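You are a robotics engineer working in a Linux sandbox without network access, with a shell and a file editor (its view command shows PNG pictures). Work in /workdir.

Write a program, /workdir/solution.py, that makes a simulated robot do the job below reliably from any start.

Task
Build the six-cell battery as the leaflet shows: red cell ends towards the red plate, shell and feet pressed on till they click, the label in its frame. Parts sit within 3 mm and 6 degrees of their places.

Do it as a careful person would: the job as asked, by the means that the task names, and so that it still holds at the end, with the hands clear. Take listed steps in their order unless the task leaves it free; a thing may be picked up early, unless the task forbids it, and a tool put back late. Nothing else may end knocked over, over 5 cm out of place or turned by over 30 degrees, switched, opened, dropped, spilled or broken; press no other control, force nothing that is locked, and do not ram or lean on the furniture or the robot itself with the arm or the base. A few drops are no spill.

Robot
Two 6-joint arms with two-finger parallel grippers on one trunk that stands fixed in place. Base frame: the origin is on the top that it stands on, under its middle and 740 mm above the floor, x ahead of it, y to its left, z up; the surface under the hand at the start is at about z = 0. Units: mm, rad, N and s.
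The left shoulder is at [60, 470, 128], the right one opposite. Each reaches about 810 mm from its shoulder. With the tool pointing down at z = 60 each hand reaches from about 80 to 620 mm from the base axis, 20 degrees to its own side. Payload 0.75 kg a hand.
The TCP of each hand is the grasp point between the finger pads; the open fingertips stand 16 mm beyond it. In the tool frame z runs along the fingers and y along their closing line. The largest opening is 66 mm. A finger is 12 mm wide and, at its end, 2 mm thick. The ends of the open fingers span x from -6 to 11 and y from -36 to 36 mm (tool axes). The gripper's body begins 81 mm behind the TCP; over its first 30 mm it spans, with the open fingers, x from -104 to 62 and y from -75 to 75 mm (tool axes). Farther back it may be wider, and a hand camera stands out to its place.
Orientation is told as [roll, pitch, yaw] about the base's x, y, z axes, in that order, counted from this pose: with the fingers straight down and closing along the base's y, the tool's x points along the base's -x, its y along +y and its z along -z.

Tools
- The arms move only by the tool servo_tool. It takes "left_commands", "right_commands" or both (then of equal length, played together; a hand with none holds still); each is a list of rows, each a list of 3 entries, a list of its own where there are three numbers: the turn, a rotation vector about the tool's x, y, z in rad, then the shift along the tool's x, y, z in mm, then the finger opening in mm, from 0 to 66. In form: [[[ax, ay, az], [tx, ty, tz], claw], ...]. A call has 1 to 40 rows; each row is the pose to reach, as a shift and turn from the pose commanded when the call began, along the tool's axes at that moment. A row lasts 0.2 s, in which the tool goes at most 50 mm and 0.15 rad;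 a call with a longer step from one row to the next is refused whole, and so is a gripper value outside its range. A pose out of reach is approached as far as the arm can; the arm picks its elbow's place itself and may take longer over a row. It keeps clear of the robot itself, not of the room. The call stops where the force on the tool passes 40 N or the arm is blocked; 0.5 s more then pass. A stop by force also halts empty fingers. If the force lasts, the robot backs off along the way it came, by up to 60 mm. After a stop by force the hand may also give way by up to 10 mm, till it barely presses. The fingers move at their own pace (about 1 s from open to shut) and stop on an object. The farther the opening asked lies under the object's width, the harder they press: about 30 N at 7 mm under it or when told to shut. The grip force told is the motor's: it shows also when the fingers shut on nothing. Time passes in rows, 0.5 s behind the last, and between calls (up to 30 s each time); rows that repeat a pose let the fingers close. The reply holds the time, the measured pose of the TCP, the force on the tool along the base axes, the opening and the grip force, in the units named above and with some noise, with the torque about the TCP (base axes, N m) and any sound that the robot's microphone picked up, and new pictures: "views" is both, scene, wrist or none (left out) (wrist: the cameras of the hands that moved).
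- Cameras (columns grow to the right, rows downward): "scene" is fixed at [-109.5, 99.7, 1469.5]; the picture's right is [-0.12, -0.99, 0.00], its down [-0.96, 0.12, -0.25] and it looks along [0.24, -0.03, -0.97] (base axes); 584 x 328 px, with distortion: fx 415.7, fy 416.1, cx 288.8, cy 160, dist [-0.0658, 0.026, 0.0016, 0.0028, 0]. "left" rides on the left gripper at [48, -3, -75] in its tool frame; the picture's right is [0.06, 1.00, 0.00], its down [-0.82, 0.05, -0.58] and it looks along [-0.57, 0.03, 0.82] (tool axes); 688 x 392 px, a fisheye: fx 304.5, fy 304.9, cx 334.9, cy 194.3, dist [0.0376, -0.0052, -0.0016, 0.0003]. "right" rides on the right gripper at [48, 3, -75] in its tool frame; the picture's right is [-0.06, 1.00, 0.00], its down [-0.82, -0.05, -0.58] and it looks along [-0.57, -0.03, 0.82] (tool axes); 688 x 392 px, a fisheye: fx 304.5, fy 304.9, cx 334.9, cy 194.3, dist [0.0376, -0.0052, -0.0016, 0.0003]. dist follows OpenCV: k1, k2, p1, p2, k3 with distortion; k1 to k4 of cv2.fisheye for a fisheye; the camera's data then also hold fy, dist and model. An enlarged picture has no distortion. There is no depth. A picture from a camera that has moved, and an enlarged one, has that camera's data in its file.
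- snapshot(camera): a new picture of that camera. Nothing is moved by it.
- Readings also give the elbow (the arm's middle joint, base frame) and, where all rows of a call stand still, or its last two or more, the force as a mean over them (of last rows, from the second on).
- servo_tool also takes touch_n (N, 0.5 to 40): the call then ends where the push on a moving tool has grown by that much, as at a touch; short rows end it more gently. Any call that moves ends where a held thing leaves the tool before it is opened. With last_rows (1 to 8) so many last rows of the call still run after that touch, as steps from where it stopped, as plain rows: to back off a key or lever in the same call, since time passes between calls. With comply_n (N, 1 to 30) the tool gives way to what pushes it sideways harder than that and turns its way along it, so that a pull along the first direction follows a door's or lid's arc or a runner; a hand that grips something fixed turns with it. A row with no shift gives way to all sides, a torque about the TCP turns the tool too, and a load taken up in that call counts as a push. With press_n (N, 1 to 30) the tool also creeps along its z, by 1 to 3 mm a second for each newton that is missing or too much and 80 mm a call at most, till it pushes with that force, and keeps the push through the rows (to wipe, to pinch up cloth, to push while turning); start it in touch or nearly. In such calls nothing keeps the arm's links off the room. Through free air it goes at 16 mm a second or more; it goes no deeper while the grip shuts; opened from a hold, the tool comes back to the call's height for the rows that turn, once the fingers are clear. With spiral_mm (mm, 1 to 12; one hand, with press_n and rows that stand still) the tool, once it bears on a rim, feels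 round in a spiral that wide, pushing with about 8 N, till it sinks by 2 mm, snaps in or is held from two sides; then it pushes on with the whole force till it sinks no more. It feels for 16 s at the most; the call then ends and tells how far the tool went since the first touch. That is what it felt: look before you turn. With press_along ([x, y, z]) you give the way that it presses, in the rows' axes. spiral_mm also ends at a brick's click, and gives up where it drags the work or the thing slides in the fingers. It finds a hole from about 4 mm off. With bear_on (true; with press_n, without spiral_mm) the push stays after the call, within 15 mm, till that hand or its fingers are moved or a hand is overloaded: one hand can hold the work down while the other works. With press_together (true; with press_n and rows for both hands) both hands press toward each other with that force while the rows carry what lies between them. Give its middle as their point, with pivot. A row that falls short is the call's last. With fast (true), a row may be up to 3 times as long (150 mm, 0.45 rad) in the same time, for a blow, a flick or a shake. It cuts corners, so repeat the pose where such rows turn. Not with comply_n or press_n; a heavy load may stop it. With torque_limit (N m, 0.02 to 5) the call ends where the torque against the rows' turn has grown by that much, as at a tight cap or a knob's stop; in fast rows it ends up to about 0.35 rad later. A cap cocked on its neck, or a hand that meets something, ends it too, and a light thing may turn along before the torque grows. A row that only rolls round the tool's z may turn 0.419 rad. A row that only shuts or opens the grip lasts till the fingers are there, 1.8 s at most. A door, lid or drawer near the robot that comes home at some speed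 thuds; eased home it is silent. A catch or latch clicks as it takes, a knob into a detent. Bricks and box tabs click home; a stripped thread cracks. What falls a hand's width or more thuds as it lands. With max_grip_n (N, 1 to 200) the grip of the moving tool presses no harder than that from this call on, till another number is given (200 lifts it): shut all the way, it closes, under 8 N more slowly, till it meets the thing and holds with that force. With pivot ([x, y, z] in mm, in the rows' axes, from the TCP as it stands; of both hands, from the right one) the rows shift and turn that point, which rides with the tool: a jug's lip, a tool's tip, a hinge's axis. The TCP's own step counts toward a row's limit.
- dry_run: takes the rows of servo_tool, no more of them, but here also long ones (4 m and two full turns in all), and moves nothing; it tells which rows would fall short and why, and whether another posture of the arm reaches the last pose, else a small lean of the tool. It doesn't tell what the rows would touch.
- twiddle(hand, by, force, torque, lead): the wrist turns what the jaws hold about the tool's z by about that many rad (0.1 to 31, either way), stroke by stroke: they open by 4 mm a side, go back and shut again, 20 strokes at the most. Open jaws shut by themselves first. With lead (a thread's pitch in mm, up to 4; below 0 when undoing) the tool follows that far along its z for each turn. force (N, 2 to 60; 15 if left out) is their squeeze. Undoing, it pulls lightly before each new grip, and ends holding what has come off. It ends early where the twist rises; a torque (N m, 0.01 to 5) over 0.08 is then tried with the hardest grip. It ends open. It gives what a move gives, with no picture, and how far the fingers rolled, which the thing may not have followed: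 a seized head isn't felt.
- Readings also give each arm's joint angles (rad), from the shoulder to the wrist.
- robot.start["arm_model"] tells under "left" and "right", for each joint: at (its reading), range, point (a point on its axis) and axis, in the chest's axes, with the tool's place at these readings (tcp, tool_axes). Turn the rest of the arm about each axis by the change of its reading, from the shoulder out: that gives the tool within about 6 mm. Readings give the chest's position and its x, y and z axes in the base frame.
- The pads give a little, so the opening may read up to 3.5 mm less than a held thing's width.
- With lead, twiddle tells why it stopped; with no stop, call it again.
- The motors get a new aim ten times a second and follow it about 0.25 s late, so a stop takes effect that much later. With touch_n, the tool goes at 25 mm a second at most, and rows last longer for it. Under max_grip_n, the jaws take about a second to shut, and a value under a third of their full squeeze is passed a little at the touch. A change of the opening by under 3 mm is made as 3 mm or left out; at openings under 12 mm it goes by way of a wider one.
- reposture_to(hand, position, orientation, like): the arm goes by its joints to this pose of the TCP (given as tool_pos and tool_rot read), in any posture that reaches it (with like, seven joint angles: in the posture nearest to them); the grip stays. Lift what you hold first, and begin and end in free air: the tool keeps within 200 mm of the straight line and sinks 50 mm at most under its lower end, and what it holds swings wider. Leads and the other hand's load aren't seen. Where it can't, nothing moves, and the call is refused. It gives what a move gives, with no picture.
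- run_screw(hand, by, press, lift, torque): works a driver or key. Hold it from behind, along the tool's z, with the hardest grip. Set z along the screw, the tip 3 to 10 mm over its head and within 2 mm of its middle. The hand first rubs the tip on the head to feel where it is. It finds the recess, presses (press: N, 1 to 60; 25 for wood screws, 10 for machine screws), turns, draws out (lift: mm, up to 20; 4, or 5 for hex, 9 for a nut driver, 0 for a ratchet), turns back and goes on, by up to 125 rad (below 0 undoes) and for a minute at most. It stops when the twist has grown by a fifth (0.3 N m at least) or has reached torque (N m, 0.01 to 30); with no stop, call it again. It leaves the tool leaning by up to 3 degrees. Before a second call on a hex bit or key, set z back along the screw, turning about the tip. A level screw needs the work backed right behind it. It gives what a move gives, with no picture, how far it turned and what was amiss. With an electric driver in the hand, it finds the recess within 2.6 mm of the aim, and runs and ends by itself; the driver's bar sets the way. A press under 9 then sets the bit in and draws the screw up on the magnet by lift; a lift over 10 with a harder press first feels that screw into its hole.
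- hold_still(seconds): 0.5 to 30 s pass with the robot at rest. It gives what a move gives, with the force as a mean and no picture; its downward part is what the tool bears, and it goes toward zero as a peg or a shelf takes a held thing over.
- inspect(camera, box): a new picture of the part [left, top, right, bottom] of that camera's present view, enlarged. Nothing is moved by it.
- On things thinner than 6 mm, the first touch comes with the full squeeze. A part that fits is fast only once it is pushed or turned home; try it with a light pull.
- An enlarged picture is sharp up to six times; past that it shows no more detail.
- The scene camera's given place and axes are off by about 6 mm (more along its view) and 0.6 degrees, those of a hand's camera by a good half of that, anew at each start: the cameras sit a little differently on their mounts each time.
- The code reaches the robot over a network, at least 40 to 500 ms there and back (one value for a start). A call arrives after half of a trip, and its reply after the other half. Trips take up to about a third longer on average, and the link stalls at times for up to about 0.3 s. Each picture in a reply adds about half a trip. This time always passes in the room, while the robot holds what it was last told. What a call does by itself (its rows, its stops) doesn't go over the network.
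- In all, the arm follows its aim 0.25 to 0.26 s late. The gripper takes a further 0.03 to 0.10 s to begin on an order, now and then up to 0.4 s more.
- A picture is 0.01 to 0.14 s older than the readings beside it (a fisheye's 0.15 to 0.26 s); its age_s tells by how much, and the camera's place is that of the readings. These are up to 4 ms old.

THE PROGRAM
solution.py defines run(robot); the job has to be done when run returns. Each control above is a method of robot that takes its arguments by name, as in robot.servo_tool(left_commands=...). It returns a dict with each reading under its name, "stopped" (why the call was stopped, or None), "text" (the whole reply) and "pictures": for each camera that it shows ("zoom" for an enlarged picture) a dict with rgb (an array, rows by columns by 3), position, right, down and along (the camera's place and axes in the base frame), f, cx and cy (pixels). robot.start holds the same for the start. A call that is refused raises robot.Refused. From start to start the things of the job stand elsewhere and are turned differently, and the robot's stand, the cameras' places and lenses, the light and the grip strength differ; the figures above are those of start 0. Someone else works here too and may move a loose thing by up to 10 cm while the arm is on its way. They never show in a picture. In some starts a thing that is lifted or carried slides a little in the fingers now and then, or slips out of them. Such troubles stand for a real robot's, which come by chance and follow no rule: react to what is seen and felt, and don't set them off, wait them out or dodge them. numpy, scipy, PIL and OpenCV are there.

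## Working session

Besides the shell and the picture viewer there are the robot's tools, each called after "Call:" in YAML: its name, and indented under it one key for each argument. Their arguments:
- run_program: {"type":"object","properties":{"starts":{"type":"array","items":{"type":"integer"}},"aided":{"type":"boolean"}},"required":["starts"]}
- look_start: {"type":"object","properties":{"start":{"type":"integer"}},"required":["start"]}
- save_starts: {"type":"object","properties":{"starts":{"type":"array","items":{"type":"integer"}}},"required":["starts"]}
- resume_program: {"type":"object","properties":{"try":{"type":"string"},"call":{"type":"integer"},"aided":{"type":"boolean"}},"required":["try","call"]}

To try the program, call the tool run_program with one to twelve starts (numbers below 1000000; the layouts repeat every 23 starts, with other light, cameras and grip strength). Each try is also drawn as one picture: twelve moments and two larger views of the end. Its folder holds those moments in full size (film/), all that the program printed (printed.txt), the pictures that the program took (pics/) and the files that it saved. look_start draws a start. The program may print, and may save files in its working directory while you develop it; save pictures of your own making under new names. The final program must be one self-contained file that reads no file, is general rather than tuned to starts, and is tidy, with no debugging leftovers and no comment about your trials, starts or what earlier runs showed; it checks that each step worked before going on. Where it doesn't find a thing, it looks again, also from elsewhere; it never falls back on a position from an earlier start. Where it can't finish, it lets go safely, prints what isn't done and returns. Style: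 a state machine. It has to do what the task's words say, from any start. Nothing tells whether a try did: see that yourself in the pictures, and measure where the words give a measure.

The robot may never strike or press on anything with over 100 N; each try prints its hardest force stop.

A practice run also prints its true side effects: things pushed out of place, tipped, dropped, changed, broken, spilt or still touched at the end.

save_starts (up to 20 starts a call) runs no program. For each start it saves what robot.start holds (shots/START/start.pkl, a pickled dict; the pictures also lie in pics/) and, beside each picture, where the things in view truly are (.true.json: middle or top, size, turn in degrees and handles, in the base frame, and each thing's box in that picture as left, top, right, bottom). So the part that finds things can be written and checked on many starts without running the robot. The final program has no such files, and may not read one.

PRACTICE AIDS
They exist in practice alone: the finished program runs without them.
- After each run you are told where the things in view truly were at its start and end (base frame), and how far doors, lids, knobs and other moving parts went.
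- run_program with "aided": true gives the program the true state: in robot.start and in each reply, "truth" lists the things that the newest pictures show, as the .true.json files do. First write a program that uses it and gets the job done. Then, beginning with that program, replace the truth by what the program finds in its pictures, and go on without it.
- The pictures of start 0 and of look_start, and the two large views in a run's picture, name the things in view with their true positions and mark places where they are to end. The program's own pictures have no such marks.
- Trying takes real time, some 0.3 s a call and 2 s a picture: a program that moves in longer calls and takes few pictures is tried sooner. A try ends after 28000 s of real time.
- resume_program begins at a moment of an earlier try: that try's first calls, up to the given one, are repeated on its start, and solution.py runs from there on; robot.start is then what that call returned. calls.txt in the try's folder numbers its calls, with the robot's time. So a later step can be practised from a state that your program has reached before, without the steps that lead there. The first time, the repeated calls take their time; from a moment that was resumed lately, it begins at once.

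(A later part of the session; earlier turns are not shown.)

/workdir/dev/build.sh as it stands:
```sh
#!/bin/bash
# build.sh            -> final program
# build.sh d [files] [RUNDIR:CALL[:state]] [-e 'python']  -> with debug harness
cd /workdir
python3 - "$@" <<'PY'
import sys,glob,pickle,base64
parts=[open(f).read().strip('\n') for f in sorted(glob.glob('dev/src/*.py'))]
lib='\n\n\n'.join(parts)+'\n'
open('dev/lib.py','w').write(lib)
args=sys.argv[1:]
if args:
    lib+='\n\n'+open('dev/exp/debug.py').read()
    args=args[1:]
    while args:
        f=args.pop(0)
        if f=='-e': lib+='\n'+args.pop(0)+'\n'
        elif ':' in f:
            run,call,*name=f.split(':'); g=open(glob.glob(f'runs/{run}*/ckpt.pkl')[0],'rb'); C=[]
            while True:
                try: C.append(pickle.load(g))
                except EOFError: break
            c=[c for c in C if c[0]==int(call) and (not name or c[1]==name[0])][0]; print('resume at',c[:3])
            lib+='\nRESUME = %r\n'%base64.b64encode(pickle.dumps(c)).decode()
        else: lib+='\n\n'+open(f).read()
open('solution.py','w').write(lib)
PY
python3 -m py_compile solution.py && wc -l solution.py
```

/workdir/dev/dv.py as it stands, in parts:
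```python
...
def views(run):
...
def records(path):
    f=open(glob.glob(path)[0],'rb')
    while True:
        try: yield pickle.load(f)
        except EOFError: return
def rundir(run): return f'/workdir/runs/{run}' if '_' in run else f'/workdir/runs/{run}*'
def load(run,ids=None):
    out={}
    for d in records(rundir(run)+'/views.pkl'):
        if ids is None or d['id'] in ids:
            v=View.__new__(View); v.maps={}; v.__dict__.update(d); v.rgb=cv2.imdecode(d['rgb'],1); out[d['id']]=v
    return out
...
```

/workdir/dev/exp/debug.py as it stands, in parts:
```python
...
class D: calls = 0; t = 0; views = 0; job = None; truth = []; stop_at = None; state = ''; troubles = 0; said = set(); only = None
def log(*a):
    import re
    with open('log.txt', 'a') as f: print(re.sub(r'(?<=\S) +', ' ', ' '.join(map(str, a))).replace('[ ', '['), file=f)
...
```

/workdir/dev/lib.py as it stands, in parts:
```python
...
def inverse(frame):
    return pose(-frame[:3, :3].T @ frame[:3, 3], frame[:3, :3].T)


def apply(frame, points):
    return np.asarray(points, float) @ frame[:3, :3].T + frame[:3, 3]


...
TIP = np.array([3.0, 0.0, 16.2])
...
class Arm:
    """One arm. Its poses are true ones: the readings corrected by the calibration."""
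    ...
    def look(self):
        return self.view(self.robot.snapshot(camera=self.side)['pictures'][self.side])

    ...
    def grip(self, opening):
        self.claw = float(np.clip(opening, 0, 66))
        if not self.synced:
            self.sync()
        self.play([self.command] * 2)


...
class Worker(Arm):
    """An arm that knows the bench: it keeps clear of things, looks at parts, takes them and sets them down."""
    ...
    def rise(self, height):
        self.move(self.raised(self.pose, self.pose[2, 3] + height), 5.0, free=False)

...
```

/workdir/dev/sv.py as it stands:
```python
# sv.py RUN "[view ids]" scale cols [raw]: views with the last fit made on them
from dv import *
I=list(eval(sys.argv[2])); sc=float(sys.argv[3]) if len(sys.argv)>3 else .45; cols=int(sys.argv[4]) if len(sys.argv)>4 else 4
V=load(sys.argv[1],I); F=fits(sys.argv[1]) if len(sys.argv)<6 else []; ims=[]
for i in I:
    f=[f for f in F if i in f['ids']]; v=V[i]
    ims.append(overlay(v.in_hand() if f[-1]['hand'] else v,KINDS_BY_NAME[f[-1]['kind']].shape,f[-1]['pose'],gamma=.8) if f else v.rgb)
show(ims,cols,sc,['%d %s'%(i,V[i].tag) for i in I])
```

```bash
cd /workdir; sed -n 238,262p runs/029_start26/log.txt | cut -c1-220; echo ....; sed -n 268,400p runs/029_start27/log.txt | cut -c1-170
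```

```text
    settle l [-0.2 -0.5 2.2 -0.1 -0.1 -0. ] #534
    descend [-0.1 -0.2 -0.1] F [-1.9 4.6 -0.7] #537
#538 t1044 cpu58 fetch cell [-70. 7.]
    plan left 4.2 at [66.7 334.3 11.5] hold [0. 0.4 -1.8] lean 0.36 roll 0.00 
    fit locate v[100] 1.16 (0.68 0.97) moved [0.3 -2.2 -2.8 0. -2.2 -0.8] vs truth [1.4 -1. -0.3] tilt 0
    plan left 3.8 at [68.4 333. 8.7] hold [0. 0.4 -1.8] lean 0.36 roll 0.00 
      #543 servo_tool: left hand out of reach, approached as far as the arm can: row 10 (row 10: the arm would meet the robot's body; short by 9.0 mm and 0.017 rad)
  !! Trouble('the left arm fell short') <- fetch travel follow
#543 t1058 cpu61 recover cell [-70. 7.]
#543 t1058 cpu61 fetch cell [-70. 7.]
    plan left 8.8 at [68.4 333. 8.7] hold [0. 0.4 -1.8] lean 0.36 roll 0.00 
    fit locate v[101] 1.17 (0.69 0.97) moved [0.4 -0. 0.3 -0. -0.8 -0.1] vs truth [1.7 -0.8 0. ] tilt 0
    plan left 8.8 at [68.7 333.2 9. ] hold [0. 0.4 -1.8] lean 0.36 roll 0.00 
      #549 servo_tool: left hand out of reach, approached as far as the arm can: row 8 (row 8: the arm would meet the robot's body; short by 8.0 mm and 0.175 rad)
  !! Trouble('the left arm fell short') <- fetch travel follow
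#549 t1070 cpu65 recover cell [-70. 7.]
#552 t1074 cpu65 fetch cell [-70. 7.]
    plan left 13.8 at [68.7 333.2 9. ] hold [0. 0.4 -1.8] lean 0.36 roll 0.00 
    fit locate v[102] 1.18 (0.69 0.97) moved [-0.1 0.1 -0.2 0. 0. 0.1] vs truth [1.6 -0.8 -0.2] tilt 0
    plan left 13.8 at [68.6 333.2 8.8] hold [0. 0.4 -1.8] lean 0.36 roll 0.00 
      #557 servo_tool: left hand out of reach, approached as far as the arm can: row 7 (row 7: the arm would meet the robot's body; short by 3.0 mm and 0.052 rad)
  !! Trouble('the left arm fell short') <- fetch travel follow
#557 t1086 cpu70 recover cell [-70. 7.]
#560 t1090 cpu70 fetch cell [-70. 7.]
    plan left 18.8 at [68.6 333.2 8.8] hold [0. 0.4 -1.8] lean 0.36 roll 0.00 
....
    fit check v[109, 110] 1.15 (0.66 1.00) moved [-0.7 1.1 0.9 -0. 1.5 0.3] each ['1.09', '1.22'] vs truth [-2.5 2.9 0.9] tilt 11
#590 t1081 cpu64 press cell [-70. 7.]
    grip l 12 -> 12.0
    settle l [-0.2 0.8 1.6 -0.2 -0.1 -0. ] #593
    descend [-0. -0.3 -0.2] F [1.4 -0.8 1.9] #598
#599 t1097 cpu64 fetch cell [-70. -15.]
    plan left 2.0 at [218.4 432.5 10.4] hold [0. 0. -3.] lean 0.00 roll 0.20 
    fit locate v[111] 1.20 (0.71 1.00) moved [0.7 0.6 1.5 0. -0.4 0.1] vs truth [-1.2 2.8 -1. ] tilt 77
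    plan left 2.0 at [218.8 431.8 12. ] hold [0. 0. -3.] lean 0.00 roll 0.20 
    fit fetch v[111, 112] 1.11 (0.62 1.00) moved [0.1 -0. 1. 0. -3.2 0.1] each ['1.19', '1.05'] vs truth [-1.2 2.8 -0. ] tilt 77
    grip l 27.0 -> 26.7
    settle l [0.6 -0.3 0.1 0.1 -0.2 0.1] #607
    settle l [0.4 -0.4 -0.3 0.1 0.4 0.3] #609
    grip l 0 -> 16.9
#611 t1121 cpu67 insert cell [-70. -15.]
    fit measure_load v[113] 1.08 (0.68 0.86) moved [0.1 -0. 1.7 0. 5.2 0.1]
    fit measure_load v[113] 1.11 (0.69 0.86) moved [0.1 -0. 1.8 0. 5.3 0.1]
    settle l [0.6 0.1 -0.6 0.2 0.1 -0. ] #614
    descend [-0.5 -0.4 0.7] F [-0.3 1.4 -1.1] #618
    descend [0.7 -1.9 1.2] F [-1.5 3.7 8.5] #628
    grip l 22.9 -> 21.4
#630 t1154 cpu67 check cell [-70. -15.]
    fit check v[114, 115] 1.16 (0.67 1.00) moved [-0.2 0.8 1.9 -0. 0.5 0.1] each ['1.08', '1.26'] vs truth [-1.8 4.4 1.9] tilt 79
#635 t1160 cpu68 press cell [-70. -15.]
    grip l 12 -> 12.1
    settle l [-0.4 -0.2 0.6 -0.1 -0. 0.1] #639
    descend [0.4 -2.5 9.2] F [-0.8 -0.5 10.1] #643
    push 8 [-0.4 0.4 9.3] F [-1.1 1.7 10.4] #644
    push 12 [-0.4 0.5 9.2] F [2.1 -3.5 14.8] #645
    push 16 [-0.5 0.7 8.9] F [3.4 -6.4 21.5] #646
    push 20 [-0.4 1.1 8.7] F [1.2 -2.8 20.9] #647
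    push 24 [-0.2 1.2 8.4] F [1. -6.9 29.4] #648
  !! Trouble('the cell does not go home') <- press
#649 t1182 cpu68 recover cell [-70. -15.]
    grip l 20.1 -> 20.1
#651 t1186 cpu68 fetch cell [-70. -15.]
    plan left 17.7 at [258.2 73.4 20.9] hold [0. 0. -3.] lean 0.00 roll 0.20 
    fit locate v[116] 1.23 (0.73 1.00) moved [1.5 -0.2 -0.3 -0. -1.5 -0.6] vs truth [-2. 4.6 1.6] tilt 79
    plan left 14.3 at [257. 74.6 20.6] hold [0. 0. -3.] lean 0.00 roll 0.20 
    fit fetch v[116, 117] 1.14 (0.65 1.00) moved [-0.2 -0.3 0.8 0. 2. 0.4] each ['1.19', '1.10'] vs truth [-2.3 4.8 2.4] tilt 79
    grip l 27.0 -> 26.7
    settle l [-1. 0.9 -0.1 -0.1 -0.1 -0.1] #659
    settle l [-0.1 -2.1 2.1 -0.5 -0.1 -0.2] #664
    grip l 0 -> 0.0
    grip l 27.0 -> 26.9
  !! Trouble('the fingers missed the cell') <- fetch take
#666 t1216 cpu77 recover cell [-70. -15.]
    grip l 34.9 -> 35.0
#668 t1220 cpu77 fetch cell [-70. -15.]
    plan right 15.1 at [256.7 74.8 21.4] hold [0. 0. -2.4] lean 0.15 roll 0.20 
    fit locate v[118] 0.96 (0.53 0.98) moved [-2.2 -3.1 -7.5 -0. 4.8 0.2] vs truth [-6.4 7.1 -5.1] tilt 101
    plan right 35.6 at [253.6 77.1 13.9] hold [-14. 0.5 -2.4] lean 0.25 roll 0.00 
    fit fetch v[118, 119] 0.83 (0.43 0.88) moved [0.9 2.7 1.9 0.1 -2.7 -1.1] each ['0.96', '0.78'] vs truth [-3.8 6. -3.2] tilt 101
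    grip r 27.0 -> 26.7
    settle r [-0.2 1.1 0.5 0.2 -0. 0.1] #678
    settle r [-0.5 -0. 1.6 0.2 -0.1 -0. ] #683
    grip r 0 -> 21.0
    grip r 27.0 -> 26.9
    settle r [-1.2 1.9 3.7 0.4 -0.1 0.1] #689
    grip r 0 -> 21.0
    grip r 27.0 -> 26.9
  !! Trouble('the fingers missed the cell') <- fetch take
#691 t1278 cpu85 recover cell [-70. -15.]
    grip r 34.9 -> 32.3
#693 t1281 cpu85 fetch cell [-70. -15.]
    plan left 33.1 at [256.2 76. 15.8] hold [0. 0. -3.] lean 0.00 roll 0.20 
    fit locate v[120] 1.14 (0.77 0.78) moved [2.2 2.1 3.2 -0. -4.5 0.4] vs truth [-0.7 3.6 -0.2] tilt 101
    plan left 23.7 at [258.3 73.6 18.8] hold [0. 0. -3.] lean 0.00 roll 0.20 
    fit fetch v[120, 121] 1.00 (0.62 0.78) moved [0.4 -0.2 0. 0. 2. 0.4] each ['1.12', '0.89'] vs truth [-0.9 3.2 -0.1] tilt 101
    grip l 27.0 -> 26.9
    settle l [1.1 0.9 -0. -0. 0. 0.3] #703
    settle l [-1.6 -0.4 -0. -0. 0.2 0.1] #708
    grip l 0 -> 21.2
    grip l 27.0 -> 26.8
    settle l [-2.3 -0.5 0.6 0. 0.1 -0.1] #714
    grip l 0 -> 23.8
    grip l 27.0 -> 26.5
  !! Trouble('the fingers missed the cell') <- fetch take
#716 t1331 cpu96 recover cell [-70. -15.]
    grip l 34.5 -> 33.4
#718 t1335 cpu96 fetch cell [-70. -15.]
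    plan right 25.5 at [258.1 73.2 18.9] hold [0. 0. -2.4] lean 0.15 roll 0.20 
    fit locate v[122] 0.98 (0.59 0.78) moved [3.1 0.4 2. 0. 2. -1.1] vs truth [-0.5 0.1 1.9] tilt 101
    plan right 25.2 at [258.5 70.1 20.9] hold [0. 0. -2.4] lean 0.15 roll 0.20 
    fit fetch v[122, 123] 0.92 (0.58 0.78) moved [-3.4 -1.1 -2. -0. -2.4 1.2] each ['0.99', '0.95'] vs truth [-1.5 3.7 0.1] tilt 101
    grip r 27.0 -> 26.9
    settle r [0.1 -1. 0.8 -0.2 -0. 0. ] #732
    settle r [-1.5 0.3 -0.3 0. 0.1 -0.1] #737
    grip r 0 -> 21.0
    grip r 27.0 -> 26.9
    settle r [-1.8 0.7 0.4 0.2 0.2 0.1] #743
    grip r 0 -> 20.9
    grip r 27.0 -> 26.6
  !! Trouble('the fingers missed the cell') <- fetch take
#745 t1399 cpu106 recover cell [-70. -15.]
    grip r 34.6 -> 33.9
#747 t1403 cpu106 fetch cell [-70. -15.]
    plan left 27.6 at [257.5 73.7 19.1] hold [0. 0. -3.] lean 0.00 roll 0.20 
    fit locate v[124] 1.18 (0.76 0.84) moved [0.1 0.8 -1. -0. -0.7 -0.2] vs truth [-1.7 2.6 -1. ] tilt 101
    plan left 30.9 at [258.3 73.6 18. ] hold [0. 0. -3.] lean 0.00 roll 0.20 
    fit fetch v[124, 125] 1.10 (0.63 0.95) moved [0.9 0.2 -1.2 -0. -0.9 -0. ] each ['1.09', '1.12'] vs truth [-1.6 1.7 -2.2] tilt 101
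    grip l 27.0 -> 26.9
    settle l [0.1 0.1 -1.2 -0.1 0.2 -0.2] #756
    settle l [-1.6 -1.4 0.9 -0.4 0.1 -0.1] #761
    grip l 0 -> 25.0
    grip l 27.0 -> 26.2
    settle l [-2.1 -1.5 2.9 -0.3 -0. -0.2] #767
    grip l 0 -> 25.1
    grip l 27.0 -> 26.0
  !! Trouble('the fingers missed the cell') <- fetch take
#769 t1450 cpu119 recover cell [-70. -15.]
    grip l 34.0 -> 32.7
#771 t1453 cpu119 fetch cell [-70. -15.]
    plan right 35.9 at [258.4 72.7 16.8] hold [7. 0. -2.4] lean 0.15 roll 0.20 
    fit locate v[126] 0.97 (0.59 0.79) moved [-1.5 -0.7 2.6 0. 1.9 0.3] vs truth [-2.2 3.3 0.4] tilt 101
    plan right 28.9 at [257.8 74.3 19.4] hold [0. 0. -2.4] lean 0.15 roll 0.20 
    fit fetch v[126, 127] 0.89 (0.50 0.79) moved [-0. -0.3 -0.7 0. -0.7 0.3] each ['0.98', '0.81'] vs truth [-2.6 3.3 -0.3] tilt 101
    grip r 27.0 -> 26.6
    settle r [0.6 -0.3 0.1 -0.2 -0.1 0.1] #782
    settle r [-1.3 -0.1 -0.4 -0.2 0.3 0.1] #787
    grip r 0 -> 18.6
#789 t1503 cpu130 insert cell [-70. -15.]
    fit measure_load v[128] 0.54 (0.37 0.50) moved [4.7 -0.3 -2.6 -0. 4.9 -0.1]
    fit measure_load v[128] 0.68 (0.48 0.49) moved [1.6 -0.1 -3.1 0. 15.1 0.1]
  !! Trouble('a pose is out of reach of the right arm') <- insert tuck_in settle move line
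#791 t1506 cpu130 recover cell [-70. -15.]
    grip r 8.0 -> 8.0
#793 t1510 cpu131 search cell [-70. -15.]
  !! Trouble('no cell is found') <- search
#873 t1675 cpu135 recover cell [-70. -15.]
#873 t1675 cpu135 search cell [-70. -15.]
  !! Trouble('no cell is found') <- search
#947 t1823 cpu139 recover cell [-70. -15.]
```

```bash
cd /workdir; for r in 029_start25 029_start26 029_start27 029_start28 027_start17 027_start21 027_start6; do echo $r; awk '/^#/{p=($5=="connector" && ($4=="insert"||$4=="press"||$4=="check"))} p&&/descend|push|fit check/' runs/$r/log.txt | cut -c1-130; done
```

```text
029_start25
    descend [1. 1.4 2.1] F [0.9 0.5 10.6] #379
    fit check v[81, 82] 1.05 (0.63 0.91) moved [2.2 0.3 3.4 3.4 -2.6 -0.7] each ['1.08', '1.09'] vs truth [-1.9 -1.1 -1.6] tilt 1
    descend [0.2 0.3 1.9] F [-3.2 -4. 11. ] #396
    push 8 [-0.4 -0.2 1.8] F [1.4 2. 10. ] #397
    push 12 [-0.4 -0.9 0.9] F [1.3 0.9 15.5] #398
    push 16 [-0.5 -2.1 -0.4] F [-0.6 -0.8 16.6] #399
029_start26
    descend [0.7 0.5 1.5] F [-3. -5.6 6.4] #361
    fit check v[78, 79] 1.10 (0.64 1.00) moved [1.2 0.3 2.5 5.3 -2.7 -0.1] each ['1.12', '1.16'] vs truth [3.4 1.1 -0.5] tilt 2
    descend [-0.2 -0.2 0.7] F [0.1 -0.6 4.3] #378
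029_start27
    descend [0.7 0.4 4.4] F [-1.5 -2. 13.4] #351
    fit check v[81, 82] 0.99 (0.63 0.87) moved [0.5 -0.7 6.6 1.7 -0.2 0.4] each ['1.19', '0.93'] vs truth [-2.5 2.7 0.6] tilt 2
    descend [1.1 -0.2 1.5] F [-2.8 -5.4 9. ] #371
    push 8 [0.7 -0.5 1.5] F [-0.1 -0.5 10.2] #372
    push 12 [0.5 -0.9 1. ] F [-0.3 0.1 15.8] #373
    push 16 [0.5 -0.9 1. ] F [-1.4 -1.5 18.9] #374
    push 20 [0.4 -1.4 0.5] F [2.4 3.9 23.8] #375
029_start28
    descend [0.8 1.3 0.9] F [0.4 -0.4 10.6] #369
    fit check v[80, 81] 1.10 (0.65 0.99) moved [0.7 0.2 3.6 4.7 1.1 0.7] each ['1.17', '1.11'] vs truth [-4.4 3.3 0.6] tilt 0
    descend [0. -0.1 1.1] F [-3.6 -4.6 13.8] #387
    push 8 [-0.1 -0.2 1. ] F [1.3 -0.6 12.7] #388
    push 12 [-0.2 -0.9 -0.5] F [2.6 1.3 13.4] #389
027_start17
    descend [0.1 1.7 0.2] F [-4.1 -4.4 10.4] #361
    fit check v[78, 79] 1.18 (0.71 1.00) moved [1.1 0. 3.6 2.4 3.9 0.1] each ['1.21', '1.20'] vs truth [-7.4 0.5 0.6] tilt 2
    descend [0.1 1. 1.3] F [-4.1 -6.6 9.2] #380
    push 8 [-2.1 0.8 0.4] F [0.3 3.6 10.7] #381
027_start21
    descend [0.4 0.4 0.6] F [0.9 2.3 4.8] #392
    fit check v[80, 81] 1.09 (0.63 1.00) moved [0.6 0.2 3.1 4.9 -0.7 0.2] each ['1.16', '1.10'] vs truth [-5.6 -3.2 1.1] tilt 1
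    descend [0. 0.6 -0. ] F [-4.9 -3. 8. ] #410
027_start6
    descend [0.5 1.3 1.6] F [-4.4 -4.9 8. ] #449
    fit check v[91, 92] 1.18 (0.70 1.00) moved [-1.3 1. 2.8 3.1 -0.5 0.1] each ['1.19', '1.21'] vs truth [3. 0.4 -0.2] tilt 1
    descend [0.2 -0.3 -0.1] F [-0.8 -2.9 1.5] #465
```

```bash
cd /workdir/dev; python3 sv.py 029_start27 "[111,113,114,115,116,118]" 0.55 3; python3 - <<'E'
from dv import *
V=load('029_start27',[111,114,116,118])
for i,v in V.items(): print(i,[(t['name'][:10],t['centre'],t['tilt'],t['size']) for t in v.truth if np.linalg.norm(np.array(t['centre'][:2])-((265,75) if i>111 else (218,432)))<45])
E
```

```text
111 [('round cell', [220.0, 429.0, 13.0], 77, [65.0, 18.0, 18.0])]
114 [('round cell', [304.0, 69.0, 43.0], 10, [65.0, 18.0, 18.0]), ('round cell', [260.0, 69.0, 19.0], 79, [65.0, 18.0, 18.0]), ('black cont', [271.0, 105.0, 19.0], 0, [4.0, 41.0, 18.0]), ('white cont', [271.0, 35.0, 19.0], 0, [4.0, 41.0, 18.0])]
116 [('round cell', [285.0, 107.0, 62.0], 11, [65.0, 18.0, 18.0]), ('round cell', [259.0, 70.0, 19.0], 79, [65.0, 18.0, 18.0]), ('black cont', [271.0, 106.0, 19.0], 0, [4.0, 41.0, 18.0]), ('white cont', [271.0, 35.0, 19.0], 0, [4.0, 41.0, 18.0])]
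118 [('round cell', [282.0, 71.0, 19.0], 11, [65.0, 18.0, 18.0]), ('round cell', [260.0, 70.0, 19.0], 101, [65.0, 18.0, 18.0]), ('black cont', [271.0, 106.0, 19.0], 0, [4.0, 41.0, 18.0]), ('white cont', [271.0, 35.0, 19.0], 0, [4.0, 41.0, 18.0])]
```

View /workdir/pics/m.png

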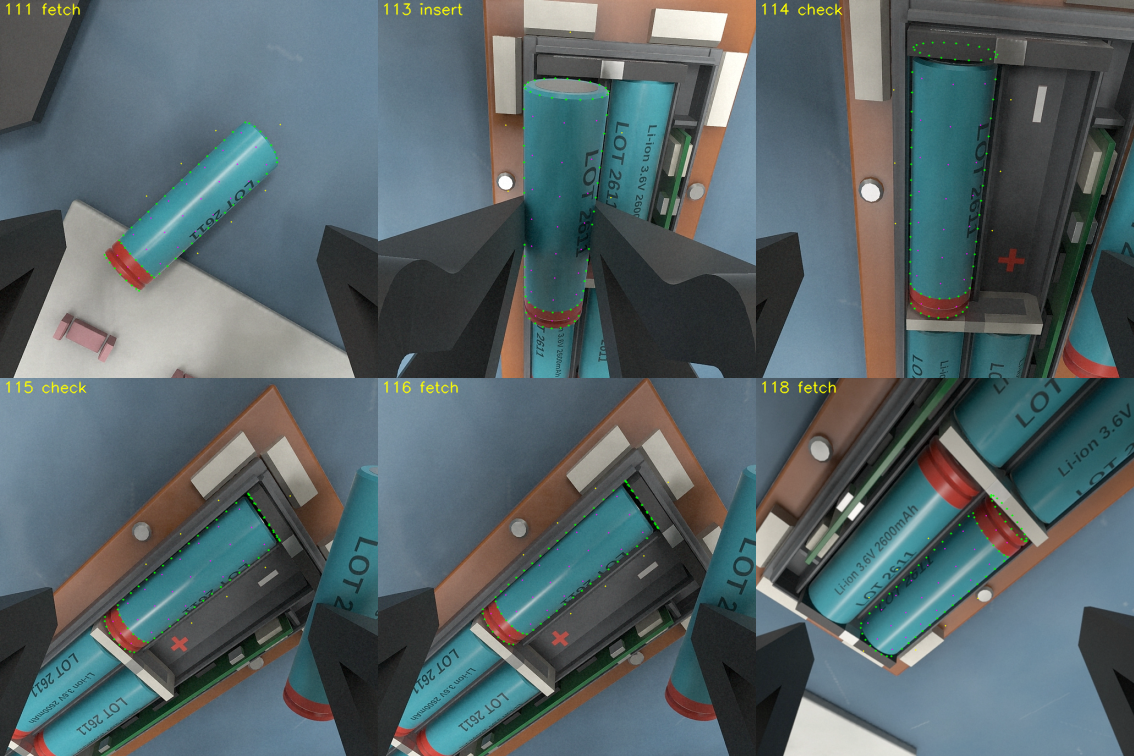

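```bash
cd /workdir/dev; cat > exp/e10.py <<'E'
def peek(arm, tag):
    v = arm.look()
    log('  peek', tag, 'v%d' % v.id, 'tip', apply(inverse(D.job.bench.jig), apply(arm.pose, TIP)), 'w', arm.width, 'gf', arm.reply[arm.side + '_grasp_force'], 'F', arm.force,
        [(t['centre'], t['tilt']) for t in D.truth if 'cell' in t['name'] and t['centre'][1] > 40 and t['centre'][1] < 130])
_d = Arm.descend
def descend(self, *a, **k):
    r = _d(self, *a, **k); peek(self, 'descend'); return r
Arm.descend = descend
def let_go(self, by):
    self.held.pose, self.held = self.pose @ self.in_hand, None
    self.grip(self.width + by); peek(self, 'opened')
    self.robot.hold_still(seconds=1.0); peek(self, 'waited')
    for k in range(3):
        self.rise(3); peek(self, 'rise')
    self.rise(15); peek(self, 'rise')
    raise SystemExit
Worker.let_go = let_go
E
./build.sh d 029_start27:611 dev/exp/e10.py; sed -n 1,12p ../runs/029_start27/calls.txt | cut -c1-150; sed -n 626,632p ../runs/029_start27/calls.txt | cut -c1-250
```

```text
resume at (611, 'insert', 113)
2305 solution.py
1 0.9 s reposture_to
2 3.1 s servo_tool
3 3.9 s reposture_to
4 8.0 s servo_tool
5 8.1 s snapshot
6 10.2 s servo_tool
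7 10.2 s snapshot
8 13.1 s servo_tool
9 13.1 s snapshot
10 16.4 s servo_tool
11 16.5 s snapshot
12 19.6 s servo_tool
626 1147.4 s servo_tool
627 1149.1 s servo_tool
628 1151.1 s servo_tool
629 1152.3 s servo_tool
630 1154.3 s servo_tool
631 1156.0 s servo_tool
632 1156.0 s inspect
```

Call:
resume_program:
  try: "029_start27"
  call: 611
  aided: true

```text
start 27: the program ran to its end; ended at 1155 s after 29 calls; force stops 0; side effects: none; picture: runs/030_start27/film.png
truly, at the start (base frame, mm): round cell middle [360.0, 475.0, 9.0], turned 8.0 degrees; round cell middle [437.0, 416.0, 9.0], turned -53.0 degrees; round cell middle [264.0, 416.0, 14.0], turned -108.0 degrees; round cell middle [179.0, 172.0, 15.0], turned -177.0 degrees; round cell middle [350.0, 161.0, 14.0], turned 82.0 degrees; round cell middle [114.0, 12.0, 9.0], turned 111.0 degrees; black contact plate middle [369.0, 264.0, 15.0], turned -90.0 degrees; white contact plate middle [370.0, 364.0, 15.0], turned -90.0 degrees; white contact plate middle [369.0, 214.0, 15.0], turned -90.0 degrees; red contact plate middle [369.0, 314.0, 15.0], turned -90.0 degrees; green protection board middle [208.0, -288.0, 9.0], turned 78.0 degrees; yellow connector middle [338.0, -417.0, 15.0], turned -164.0 degrees; rating label middle [413.0, 6.0, 75.0], turned -97.0 degrees; upper shell middle [471.0, -244.0, 16.0], turned -96.0 degrees; rubber foot middle [405.0, -231.0, 10.0], turned -79.0 degrees; rubber foot middle [138.0, -53.0, 4.0], turned -11.0 degrees
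truly, at the end (base frame, mm): round cell middle [283.0, 71.0, 19.0], turned -90.0 degrees; round cell middle [260.0, 0.0, 19.0], turned -90.0 degrees; round cell middle [260.0, 70.0, 19.0], turned -90.0 degrees; round cell middle [283.0, 0.0, 19.0], turned -90.0 degrees; round cell middle [260.0, -71.0, 19.0], turned -90.0 degrees; round cell middle [282.0, -71.0, 19.0], turned -90.0 degrees; black contact plate middle [271.0, 106.0, 19.0], turned -90.0 degrees; white contact plate middle [271.0, 35.0, 19.0], turned -89.0 degrees; white contact plate middle [271.0, -35.0, 19.0], turned -90.0 degrees; red contact plate middle [271.0, -106.0, 19.0], turned 90.0 degrees; green protection board middle [297.0, 30.0, 19.0], turned 90.0 degrees; yellow connector middle [298.0, -70.0, 21.0], turned -90.0 degrees; rating label middle [413.0, 6.0, 75.0], turned -97.0 degrees; upper shell middle [471.0, -244.0, 16.0], turned -96.0 degrees; rubber foot middle [405.0, -231.0, 10.0], turned -79.0 degrees; rubber foot middle [138.0, -53.0, 4.0], turned -11.0 degrees
```

```bash
cd /workdir; cut -c1-220 runs/030_start27/log.txt
```

```text
#611 t0 cpu1 insert cell [-70. -15.]
    fit measure_load v[113] 1.09 (0.67 0.86) moved [0.2 0. 0.4 0. 2.3 0.2]
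    fit measure_load v[113] 1.10 (0.68 0.86) moved [0.2 0.1 0.5 0. 2.4 0.1]
    settle l [0. -0.5 0.7 -0.2 -0. 0. ] #614
    descend [0. 0.2 -1.1] F [-0.8 -0.1 -0.4] #619
  peek descend v114 tip [-68. -14.9 29.7] w 16.9 gf 32.9 F [-0.8 -0.1 -0.4] [([282.0, 71.0, 19.0], 11), ([259.0, 69.0, 34.0], 71)]
    descend [0.2 -1.1 -0. ] F [-0.5 0.2 2.1] #627
  peek descend v115 tip [-69.2 -14.7 21.7] w 16.9 gf 33.2 F [-0.5 0.2 2.1] [([282.0, 71.0, 19.0], 11), ([259.0, 70.0, 26.0], 71)]
    grip l 22.9 -> 22.9
  peek opened v116 tip [-68.9 -15.2 21.8] w 22.9 gf 0.1 F [0.7 0.9 -0.7] [([283.0, 71.0, 19.0], 11), ([260.0, 70.0, 19.0], 79)]
  peek waited v117 tip [-68.9 -15.2 21.7] w 22.9 gf 0.1 F [0.7 0.9 -0.7] [([283.0, 71.0, 19.0], 11), ([260.0, 70.0, 19.0], 79)]
  peek rise v118 tip [-67.5 -14.1 26.1] w 22.9 gf 0.0 F [-0.8 0.3 -2.6] [([283.0, 71.0, 19.0], 11), ([260.0, 70.0, 19.0], 79)]
  peek rise v119 tip [-65.6 -13.5 29.9] w 22.9 gf 0.1 F [-0.3 -2.3 -0.2] [([283.0, 71.0, 19.0], 11), ([260.0, 70.0, 19.0], 79)]
  peek rise v120 tip [-64.1 -12.5 33.4] w 22.9 gf 0.0 F [3.1 -5.8 -0.2] [([283.0, 71.0, 19.0], 11), ([260.0, 70.0, 19.0], 79)]
  peek rise v121 tip [-63.6 -12.3 50.1] w 22.9 gf 0.2 F [0.7 -1.6 -1.2] [([283.0, 71.0, 19.0], 11), ([260.0, 70.0, 19.0], 79)]
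```

```bash
cd /workdir; cat > solution.py <<'E'
import numpy as np
def run(robot):
    def peek(tag):
        r = robot.snapshot(camera='left')
        print(tag, r['left_tool_pos'], r['left_gripper_width'], r['left_grasp_force'], r['left_contact_force'], [(t['centre'], t['tilt']) for t in r['truth'] if 'cell' in t['name'] and 40 < t['centre'][1] < 130])
    def go(z, w, n=2):
        r = robot.servo_tool(left_commands=[[[0, 0, 0], [0, 0, z], w]] * n)
        t = [l for l in r['text'].split('\n') if not l.startswith(('t:', 'left_', 'right_', 'chest'))]
        if t: print('   ', t)
    peek('start')
    go(0, 22.9); peek('opened')
    for k in range(3):
        go(-4, 22.9); peek('rise')
    go(-15, 22.9); peek('rise')
E
```

```text
(no output)
```

Call:
resume_program:
  try: "029_start27"
  call: 628
  aided: true

```text
start 27: the program crashed; ended at 1151 s after 1 calls; force stops 0; side effects: cp lower is still touched; cp cell is still touched; picture: runs/031_start27/film.png
truly, at the start (base frame, mm): round cell middle [360.0, 475.0, 9.0], turned 8.0 degrees; round cell middle [437.0, 416.0, 9.0], turned -53.0 degrees; round cell middle [264.0, 416.0, 14.0], turned -108.0 degrees; round cell middle [179.0, 172.0, 15.0], turned -177.0 degrees; round cell middle [350.0, 161.0, 14.0], turned 82.0 degrees; round cell middle [114.0, 12.0, 9.0], turned 111.0 degrees; black contact plate middle [369.0, 264.0, 15.0], turned -90.0 degrees; white contact plate middle [370.0, 364.0, 15.0], turned -90.0 degrees; white contact plate middle [369.0, 214.0, 15.0], turned -90.0 degrees; red contact plate middle [369.0, 314.0, 15.0], turned -90.0 degrees; green protection board middle [208.0, -288.0, 9.0], turned 78.0 degrees; yellow connector middle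 [338.0, -417.0, 15.0], turned -164.0 degrees; rating label middle [413.0, 6.0, 75.0], turned -97.0 degrees; upper shell middle [471.0, -244.0, 16.0], turned -96.0 degrees; rubber foot middle [405.0, -231.0, 10.0], turned -79.0 degrees; rubber foot middle [138.0, -53.0, 4.0], turned -11.0 degrees
truly, at the end (base frame, mm): round cell middle [282.0, 70.0, 19.0], turned -90.0 degrees; round cell middle [260.0, -1.0, 19.0], turned -90.0 degrees; round cell middle [260.0, 69.0, 26.0], turned -90.0 degrees; round cell middle [283.0, -1.0, 19.0], turned -90.0 degrees; round cell middle [260.0, -71.0, 19.0], turned -90.0 degrees; round cell middle [282.0, -72.0, 19.0], turned -90.0 degrees; black contact plate middle [271.0, 105.0, 19.0], turned -90.0 degrees; white contact plate middle [271.0, 34.0, 19.0], turned -89.0 degrees; white contact plate middle [271.0, -36.0, 19.0], turned -90.0 degrees; red contact plate middle [271.0, -106.0, 19.0], turned 90.0 degrees; green protection board middle [297.0, 30.0, 19.0], turned 90.0 degrees; yellow connector middle [298.0, -71.0, 21.0], turned -90.0 degrees; rating label middle [413.0, 6.0, 75.0], turned -97.0 degrees; upper shell middle [471.0, -244.0, 16.0], turned -96.0 degrees; rubber foot middle [405.0, -231.0, 10.0], turned -79.0 degrees; rubber foot middle [138.0, -53.0, 4.0], turned -11.0 degrees
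Traceback (most recent call last):
  File "solution.py", line 10, in run
    peek('start')
    ~~~~^^^^^^^^^
  File "solution.py", line 5, in peek
    print(tag, r['left_tool_pos'], r['left_gripper_width'], r['left_grasp_force'], r['left_contact_force'], [(t['centre'], t['tilt']) for t in r['truth'] if 'cell' in t['name'] and 40 < t['centre'][1] < 130])
               ~^^^^^^^^^^^^^^^^^
KeyError: 'left_tool_pos'
```

```bash
cd /workdir; sed -i "s/r = robot.snapshot(camera='left')/r = dict(robot.hold_still(seconds=0.5), truth=robot.snapshot(camera='left')['truth'])/" solution.py
```

```text
(no output)
```

Call:
resume_program:
  try: "029_start27"
  call: 628
  aided: true

```text
start 27: the program ran to its end; ended at 1163 s after 17 calls; force stops 0; side effects: none; picture: runs/032_start27/film.png
truly, at the start (base frame, mm): round cell middle [360.0, 475.0, 9.0], turned 8.0 degrees; round cell middle [437.0, 416.0, 9.0], turned -53.0 degrees; round cell middle [264.0, 416.0, 14.0], turned -108.0 degrees; round cell middle [179.0, 172.0, 15.0], turned -177.0 degrees; round cell middle [350.0, 161.0, 14.0], turned 82.0 degrees; round cell middle [114.0, 12.0, 9.0], turned 111.0 degrees; black contact plate middle [369.0, 264.0, 15.0], turned -90.0 degrees; white contact plate middle [370.0, 364.0, 15.0], turned -90.0 degrees; white contact plate middle [369.0, 214.0, 15.0], turned -90.0 degrees; red contact plate middle [369.0, 314.0, 15.0], turned -90.0 degrees; green protection board middle [208.0, -288.0, 9.0], turned 78.0 degrees; yellow connector middle [338.0, -417.0, 15.0], turned -164.0 degrees; rating label middle [413.0, 6.0, 75.0], turned -97.0 degrees; upper shell middle [471.0, -244.0, 16.0], turned -96.0 degrees; rubber foot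 middle [405.0, -231.0, 10.0], turned -79.0 degrees; rubber foot middle [138.0, -53.0, 4.0], turned -11.0 degrees
truly, at the end (base frame, mm): round cell middle [283.0, 70.0, 19.0], turned -90.0 degrees; round cell middle [260.0, -1.0, 19.0], turned -90.0 degrees; round cell middle [260.0, 69.0, 19.0], turned -90.0 degrees; round cell middle [282.0, -1.0, 19.0], turned -90.0 degrees; round cell middle [260.0, -72.0, 19.0], turned -90.0 degrees; round cell middle [282.0, -72.0, 19.0], turned -90.0 degrees; black contact plate middle [271.0, 105.0, 19.0], turned -90.0 degrees; white contact plate middle [271.0, 34.0, 19.0], turned -89.0 degrees; white contact plate middle [271.0, -36.0, 19.0], turned -90.0 degrees; red contact plate middle [271.0, -106.0, 19.0], turned 90.0 degrees; green protection board middle [297.0, 29.0, 19.0], turned 90.0 degrees; yellow connector middle [298.0, -71.0, 21.0], turned -90.0 degrees; rating label middle [413.0, 6.0, 75.0], turned -97.0 degrees; upper shell middle [471.0, -244.0, 16.0], turned -96.0 degrees; rubber foot middle [405.0, -231.0, 10.0], turned -79.0 degrees; rubber foot middle [138.0, -53.0, 4.0], turned -11.0 degrees
start [258.4, 67.9, 42.1] 16.9 32.7 [-1.3, 4.0, 7.7] [([282.0, 70.0, 19.0], 11), ([260.0, 69.0, 26.0], 71)]
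    ["left joints allow a turn about the tool's z of: [2.443, -3.491]"]
opened [258.2, 67.7, 41.3] 22.9 0.0 [-0.4, 0.7, 1.4] [([282.0, 70.0, 19.0], 11), ([260.0, 69.0, 19.0], 79)]
    ["left joints allow a turn about the tool's z of: [2.443, -3.491]"]
rise [257.8, 68.5, 40.9] 22.9 0.0 [-0.8, -0.3, -0.4] [([283.0, 70.0, 19.0], 11), ([260.0, 69.0, 19.0], 79)]
    ["left joints allow a turn about the tool's z of: [2.443, -3.491]"]
rise [257.1, 70.0, 41.1] 22.9 0.1 [-1.2, -0.2, -0.7] [([283.0, 70.0, 19.0], 11), ([260.0, 69.0, 19.0], 79)]
    ["left joints allow a turn about the tool's z of: [2.443, -3.491]"]
rise [257.1, 71.3, 41.4] 22.9 0.1 [0.2, 0.5, -0.9] [([283.0, 70.0, 19.0], 11), ([260.0, 69.0, 19.0], 79)]
    ["left joints allow a turn about the tool's z of: [2.443, -3.491]"]
rise [256.5, 74.7, 50.9] 22.9 0.1 [-0.7, -0.1, -4.1] [([283.0, 70.0, 19.0], 11), ([260.0, 69.0, 19.0], 79)]
```

```bash
cd /workdir/dev; cat > t52.py <<'E'
from dv import *
# time series of a part's truth while in the jig
for r in sys.argv[2:]:
    out=[]; last=None
    for d in records(rundir(r)+'/views.pkl'):
        for t in d['truth'] or []:
            if sys.argv[1] in t['name'] and abs(t['centre'][0]-285)<22 and t['centre'][2]<26 and abs(t['centre'][1])<215 and t['centre'][2]>17:
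                s=(t['centre'][0],t['centre'][2],t['tilt'],*t['foot_top_z'])
                if s!=last: out.append('v%d:%d z%d t%d (%d-%d)'%(d['id'],*s)); last=s
    print(r,' '.join(out))
E
R="027_start17 027_start21 027_start6 029_start25 029_start26 029_start27 029_start28 024_start0 024_start9"; python3 t52.py connector $R; python3 t52.py protection $R
```

```text
027_start17 v78:298 z22 t2 (13-32) v82:296 z21 t9 (11-31) v83:296 z20 t11 (10-30) v84:296 z19 t10 (10-29) v89:298 z19 t0 (10-28) v116:297 z19 t0 (10-28)
027_start21 v80:298 z21 t1 (12-31) v82:298 z20 t1 (11-29) v115:297 z20 t1 (11-29) v125:298 z20 t1 (11-29) v127:297 z20 t1 (11-29) v135:298 z20 t1 (11-29) v136:297 z20 t1 (11-29)
027_start6 v91:297 z22 t1 (13-31) v93:297 z20 t1 (11-29) v96:298 z20 t1 (11-29) v133:297 z20 t1 (11-29) v138:298 z20 t1 (11-29) v146:297 z20 t1 (11-29)
029_start25 v81:298 z24 t1 (15-33) v83:297 z20 t4 (10-30) v86:298 z20 t4 (10-30) v118:297 z20 t3 (10-30) v121:298 z20 t3 (10-30) v123:297 z20 t3 (10-30) v126:298 z20 t3 (10-30) v128:297 z20 t3 (10-30)
029_start26 v78:297 z22 t2 (12-31) v80:298 z21 t2 (11-30) v83:298 z20 t4 (11-30)
029_start27 v81:298 z25 t2 (16-35) v85:297 z21 t6 (10-32) v86:298 z21 t6 (10-32) v90:297 z21 t6 (10-32) v91:298 z21 t6 (10-32) v243:297 z21 t6 (10-32)
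029_start28 v80:298 z22 t0 (13-31) v82:297 z20 t3 (10-29) v85:298 z20 t2 (10-29) v95:297 z20 t2 (10-29) v100:298 z20 t2 (10-29) v117:297 z20 t2 (10-29) v120:298 z20 t2 (10-29) v136:297 z20 t2 (10-29)
024_start0 v103:298 z25 t2 (16-34) v105:296 z20 t4 (10-30) v108:298 z20 t6 (10-30) v146:297 z20 t6 (10-30) v149:298 z20 t6 (10-30)
024_start9 v83:297 z22 t1 (13-31) v85:297 z19 t1 (10-29) v88:298 z19 t1 (10-28) v90:297 z19 t1 (10-28) v93:298 z19 t1 (10-28)
027_start17 v73:297 z19 t0 (10-28) v104:296 z19 t0 (10-28) v109:297 z19 t0 (10-28) v113:296 z19 t0 (10-28)
027_start21 v75:297 z19 t0 (10-28) v95:298 z19 t8 (10-28) v99:297 z19 t0 (10-28) v104:296 z19 t0 (10-28) v109:297 z19 t0 (10-28)
027_start6 v86:298 z19 t0 (10-28) v93:297 z19 t0 (10-28) v96:298 z19 t0 (10-28) v106:297 z19 t0 (10-28) v116:298 z19 t8 (10-28) v121:297 z19 t0 (10-28) v146:296 z19 t0 (10-28)
029_start25 v76:297 z19 t0 (10-28) v83:296 z19 t0 (10-28) v86:297 z19 t0 (10-28) v101:296 z19 t0 (10-28) v106:297 z19 t0 (10-28) v118:296 z19 t0 (10-28) v121:297 z19 t0 (10-28) v123:296 z19 t0 (10-28)
029_start26 v73:297 z19 t0 (10-28) v93:298 z19 t8 (10-28) v95:297 z19 t0 (10-28)
029_start27 v76:297 z19 t0 (10-28) v114:296 z19 t0 (10-28) v118:298 z19 t0 (10-28) v120:297 z19 t0 (10-28) v128:297 z24 t19 (15-33) v242:296 z19 t11 (10-28)
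029_start28 v75:297 z19 t0 (10-28) v95:297 z19 t8 (10-28) v97:296 z19 t0 (10-28) v100:297 z19 t0 (10-28) v117:296 z19 t0 (10-28) v120:297 z19 t0 (10-28) v135:296 z19 t0 (10-28)
024_start0 v95:297 z19 t0 (10-28) v105:296 z19 t0 (10-28) v108:297 z19 t0 (10-28) v113:296 z19 t0 (10-28) v118:297 z19 t0 (10-28) v146:296 z19 t0 (10-28) v149:298 z19 t0 (10-28)
024_start9 v75:297 z19 t0 (10-28)
```

```bash
cd /workdir/dev; python3 - <<'E'
from dv import *
for r,rng in (('027_start21',range(93,101)),('027_start6',range(114,123)),('029_start26',range(91,97)),('029_start28',range(93,99))):
    print(r)
    for d in records(rundir(r)+'/views.pkl'):
        if d['id'] in rng:
            print('  ',d['id'],d['tag'],d['t'],[(t['centre'],t['tilt']) for t in d['truth'] if 'protection' in t['name']])
E
grep -n "v\[9[3-9]" -B1 -A6 ../runs/027_start21/log.txt | cut -c1-130 | sed -n 1,46p
```

```text
027_start21
   93 fetch 1032.9 []
   94 insert 1057.4 [([297.0, -71.0, 19.0], 0)]
   95 check 1084.7 [([298.0, -71.0, 19.0], 8)]
   96 check 1089.7 [([298.0, -71.0, 19.0], 8)]
   97 fetch 1121.3 []
   98 fetch 1127.0 []
   99 insert 1145.8 [([297.0, -71.0, 19.0], 0)]
   100 check 1169.2 [([297.0, -71.0, 19.0], 0)]
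027_start6
   114 fetch 1212.9 [([297.0, -70.0, 19.0], 0)]
   115 insert 1234.0 [([297.0, -70.0, 19.0], 0)]
   116 check 1254.5 [([298.0, -71.0, 19.0], 8)]
   117 check 1271.7 [([298.0, -71.0, 19.0], 8)]
   118 fetch 1304.0 [([298.0, -71.0, 19.0], 8)]
   119 fetch 1310.2 [([298.0, -71.0, 19.0], 8)]
   120 insert 1333.5 [([298.0, -71.0, 19.0], 8)]
   121 check 1350.9 [([297.0, -71.0, 19.0], 0)]
   122 check 1355.8 [([297.0, -71.0, 19.0], 0)]
029_start26
   91 fetch 896.5 [([297.0, -20.0, 19.0], 0)]
   92 insert 913.1 [([297.0, -20.0, 19.0], 0)]
   93 check 928.1 [([298.0, -20.0, 19.0], 8)]
   94 check 935.0 [([298.0, -20.0, 19.0], 8)]
   95 fetch 982.2 [([297.0, -20.0, 19.0], 0)]
   96 fetch 988.3 [([297.0, -20.0, 19.0], 0)]
029_start28
   93 fetch 1178.4 [([297.0, -71.0, 19.0], 0)]
   94 insert 1205.8 [([297.0, -71.0, 19.0], 0)]
   95 check 1234.7 [([297.0, -70.0, 19.0], 8)]
   96 check 1254.5 [([297.0, -70.0, 19.0], 8)]
   97 fetch 1295.0 [([296.0, -70.0, 19.0], 0)]
   98 fetch 1302.3 [([296.0, -70.0, 19.0], 0)]
222-#509 t1046 cpu58 insert cell [0. 7.]
223:    fit measure_load v[94] 1.21 (0.72 1.00) moved [0.5 0.1 0.3 -0. 0.9 0.2]
224:    fit measure_load v[94] 1.21 (0.72 1.00) moved [0.5 0.1 0.3 -0. 0.9 0.2]
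225-    settle l [0.5 0.2 -1.3 0.1 -0.1 -0.1] #515
226-    descend [0.9 -0.7 -1.3] F [-0.3 0.2 0.2] #520
227-    descend [0.3 0.3 -2.5] F [1.3 -6.3 1.4] #525
228-    grip l 22.9 -> 22.8
229-#527 t1083 cpu59 check cell [0. 7.]
230:    fit check v[95, 96] 0.97 (0.50 0.96) moved [-1. -0.4 1.3 -0. 1.9 1.7] each ['0.92', '1.03'] vs truth [-4.7 -2.6 1.3] tilt 
231-#532 t1090 cpu59 press cell [0. 7.]
232-    grip l 12 -> 12.2
233-    settle l [-0. 0.6 1.6 -0.2 -0. 0. ] #535
234-    descend [1.2 -1.5 -0.1] F [1. -3.4 3.2] #541
235-#542 t1114 cpu60 fetch cell [0. -15.]
236-    plan left 3.3 at [281. 216.6 12.4] hold [0. 0. -1.8] lean 0.30 roll 0.00 
237:    fit locate v[97] 1.28 (0.79 1.00) moved [0.7 1.6 2.5 -0. 1.3 -0.7] vs truth [-3.1 -3.7 -0.1] tilt 11
238-    plan left 3.3 at [280.9 218.3 14.9] hold [0. 0. -1.8] lean 0.30 roll 0.00 
239:    fit fetch v[97, 98] 1.20 (0.70 1.00) moved [-0.1 -0.4 0.9 0. 0.9 0.6] each ['1.26', '1.15'] vs truth [-3.1 -4.1 0.8] tilt 
240-    grip l 27.0 -> 27.0
241-    settle l [0.1 -0.9 0.5 0.1 -0.1 0.1] #551
242-    settle l [-0.7 0.2 0.5 0.1 -0.1 0.1] #554
243-    grip l 0 -> 16.9
244-#556 t1140 cpu62 insert cell [0. -15.]
245:    fit measure_load v[99] 1.20 (0.75 0.93) moved [0.3 0. 0.2 -0. 2.7 0.1]
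246:    fit measure_load v[99] 1.21 (0.75 0.93) moved [0.3 0. 0.2 -0. 2.7 0.1]
247-    settle l [-0.6 0. -0.1 0.1 -0. -0.2] #563
248-    descend [0.4 0.9 -0. ] F [0.3 -1.7 -0.1] #565
249-    descend [-0.2 0.5 -0.9] F [-1.2 4.9 -1.1] #569
250-    grip l 22.9 -> 22.9
251-#571 t1167 cpu62 check cell [0. -15.]
252-    fit check v[100, 101] 1.00 (0.57 0.88) moved [-1.5 0.2 1.8 0. 2.5 0.2] each ['1.07', '0.96'] vs truth [-3.2 -2.1 1.8] tilt
```

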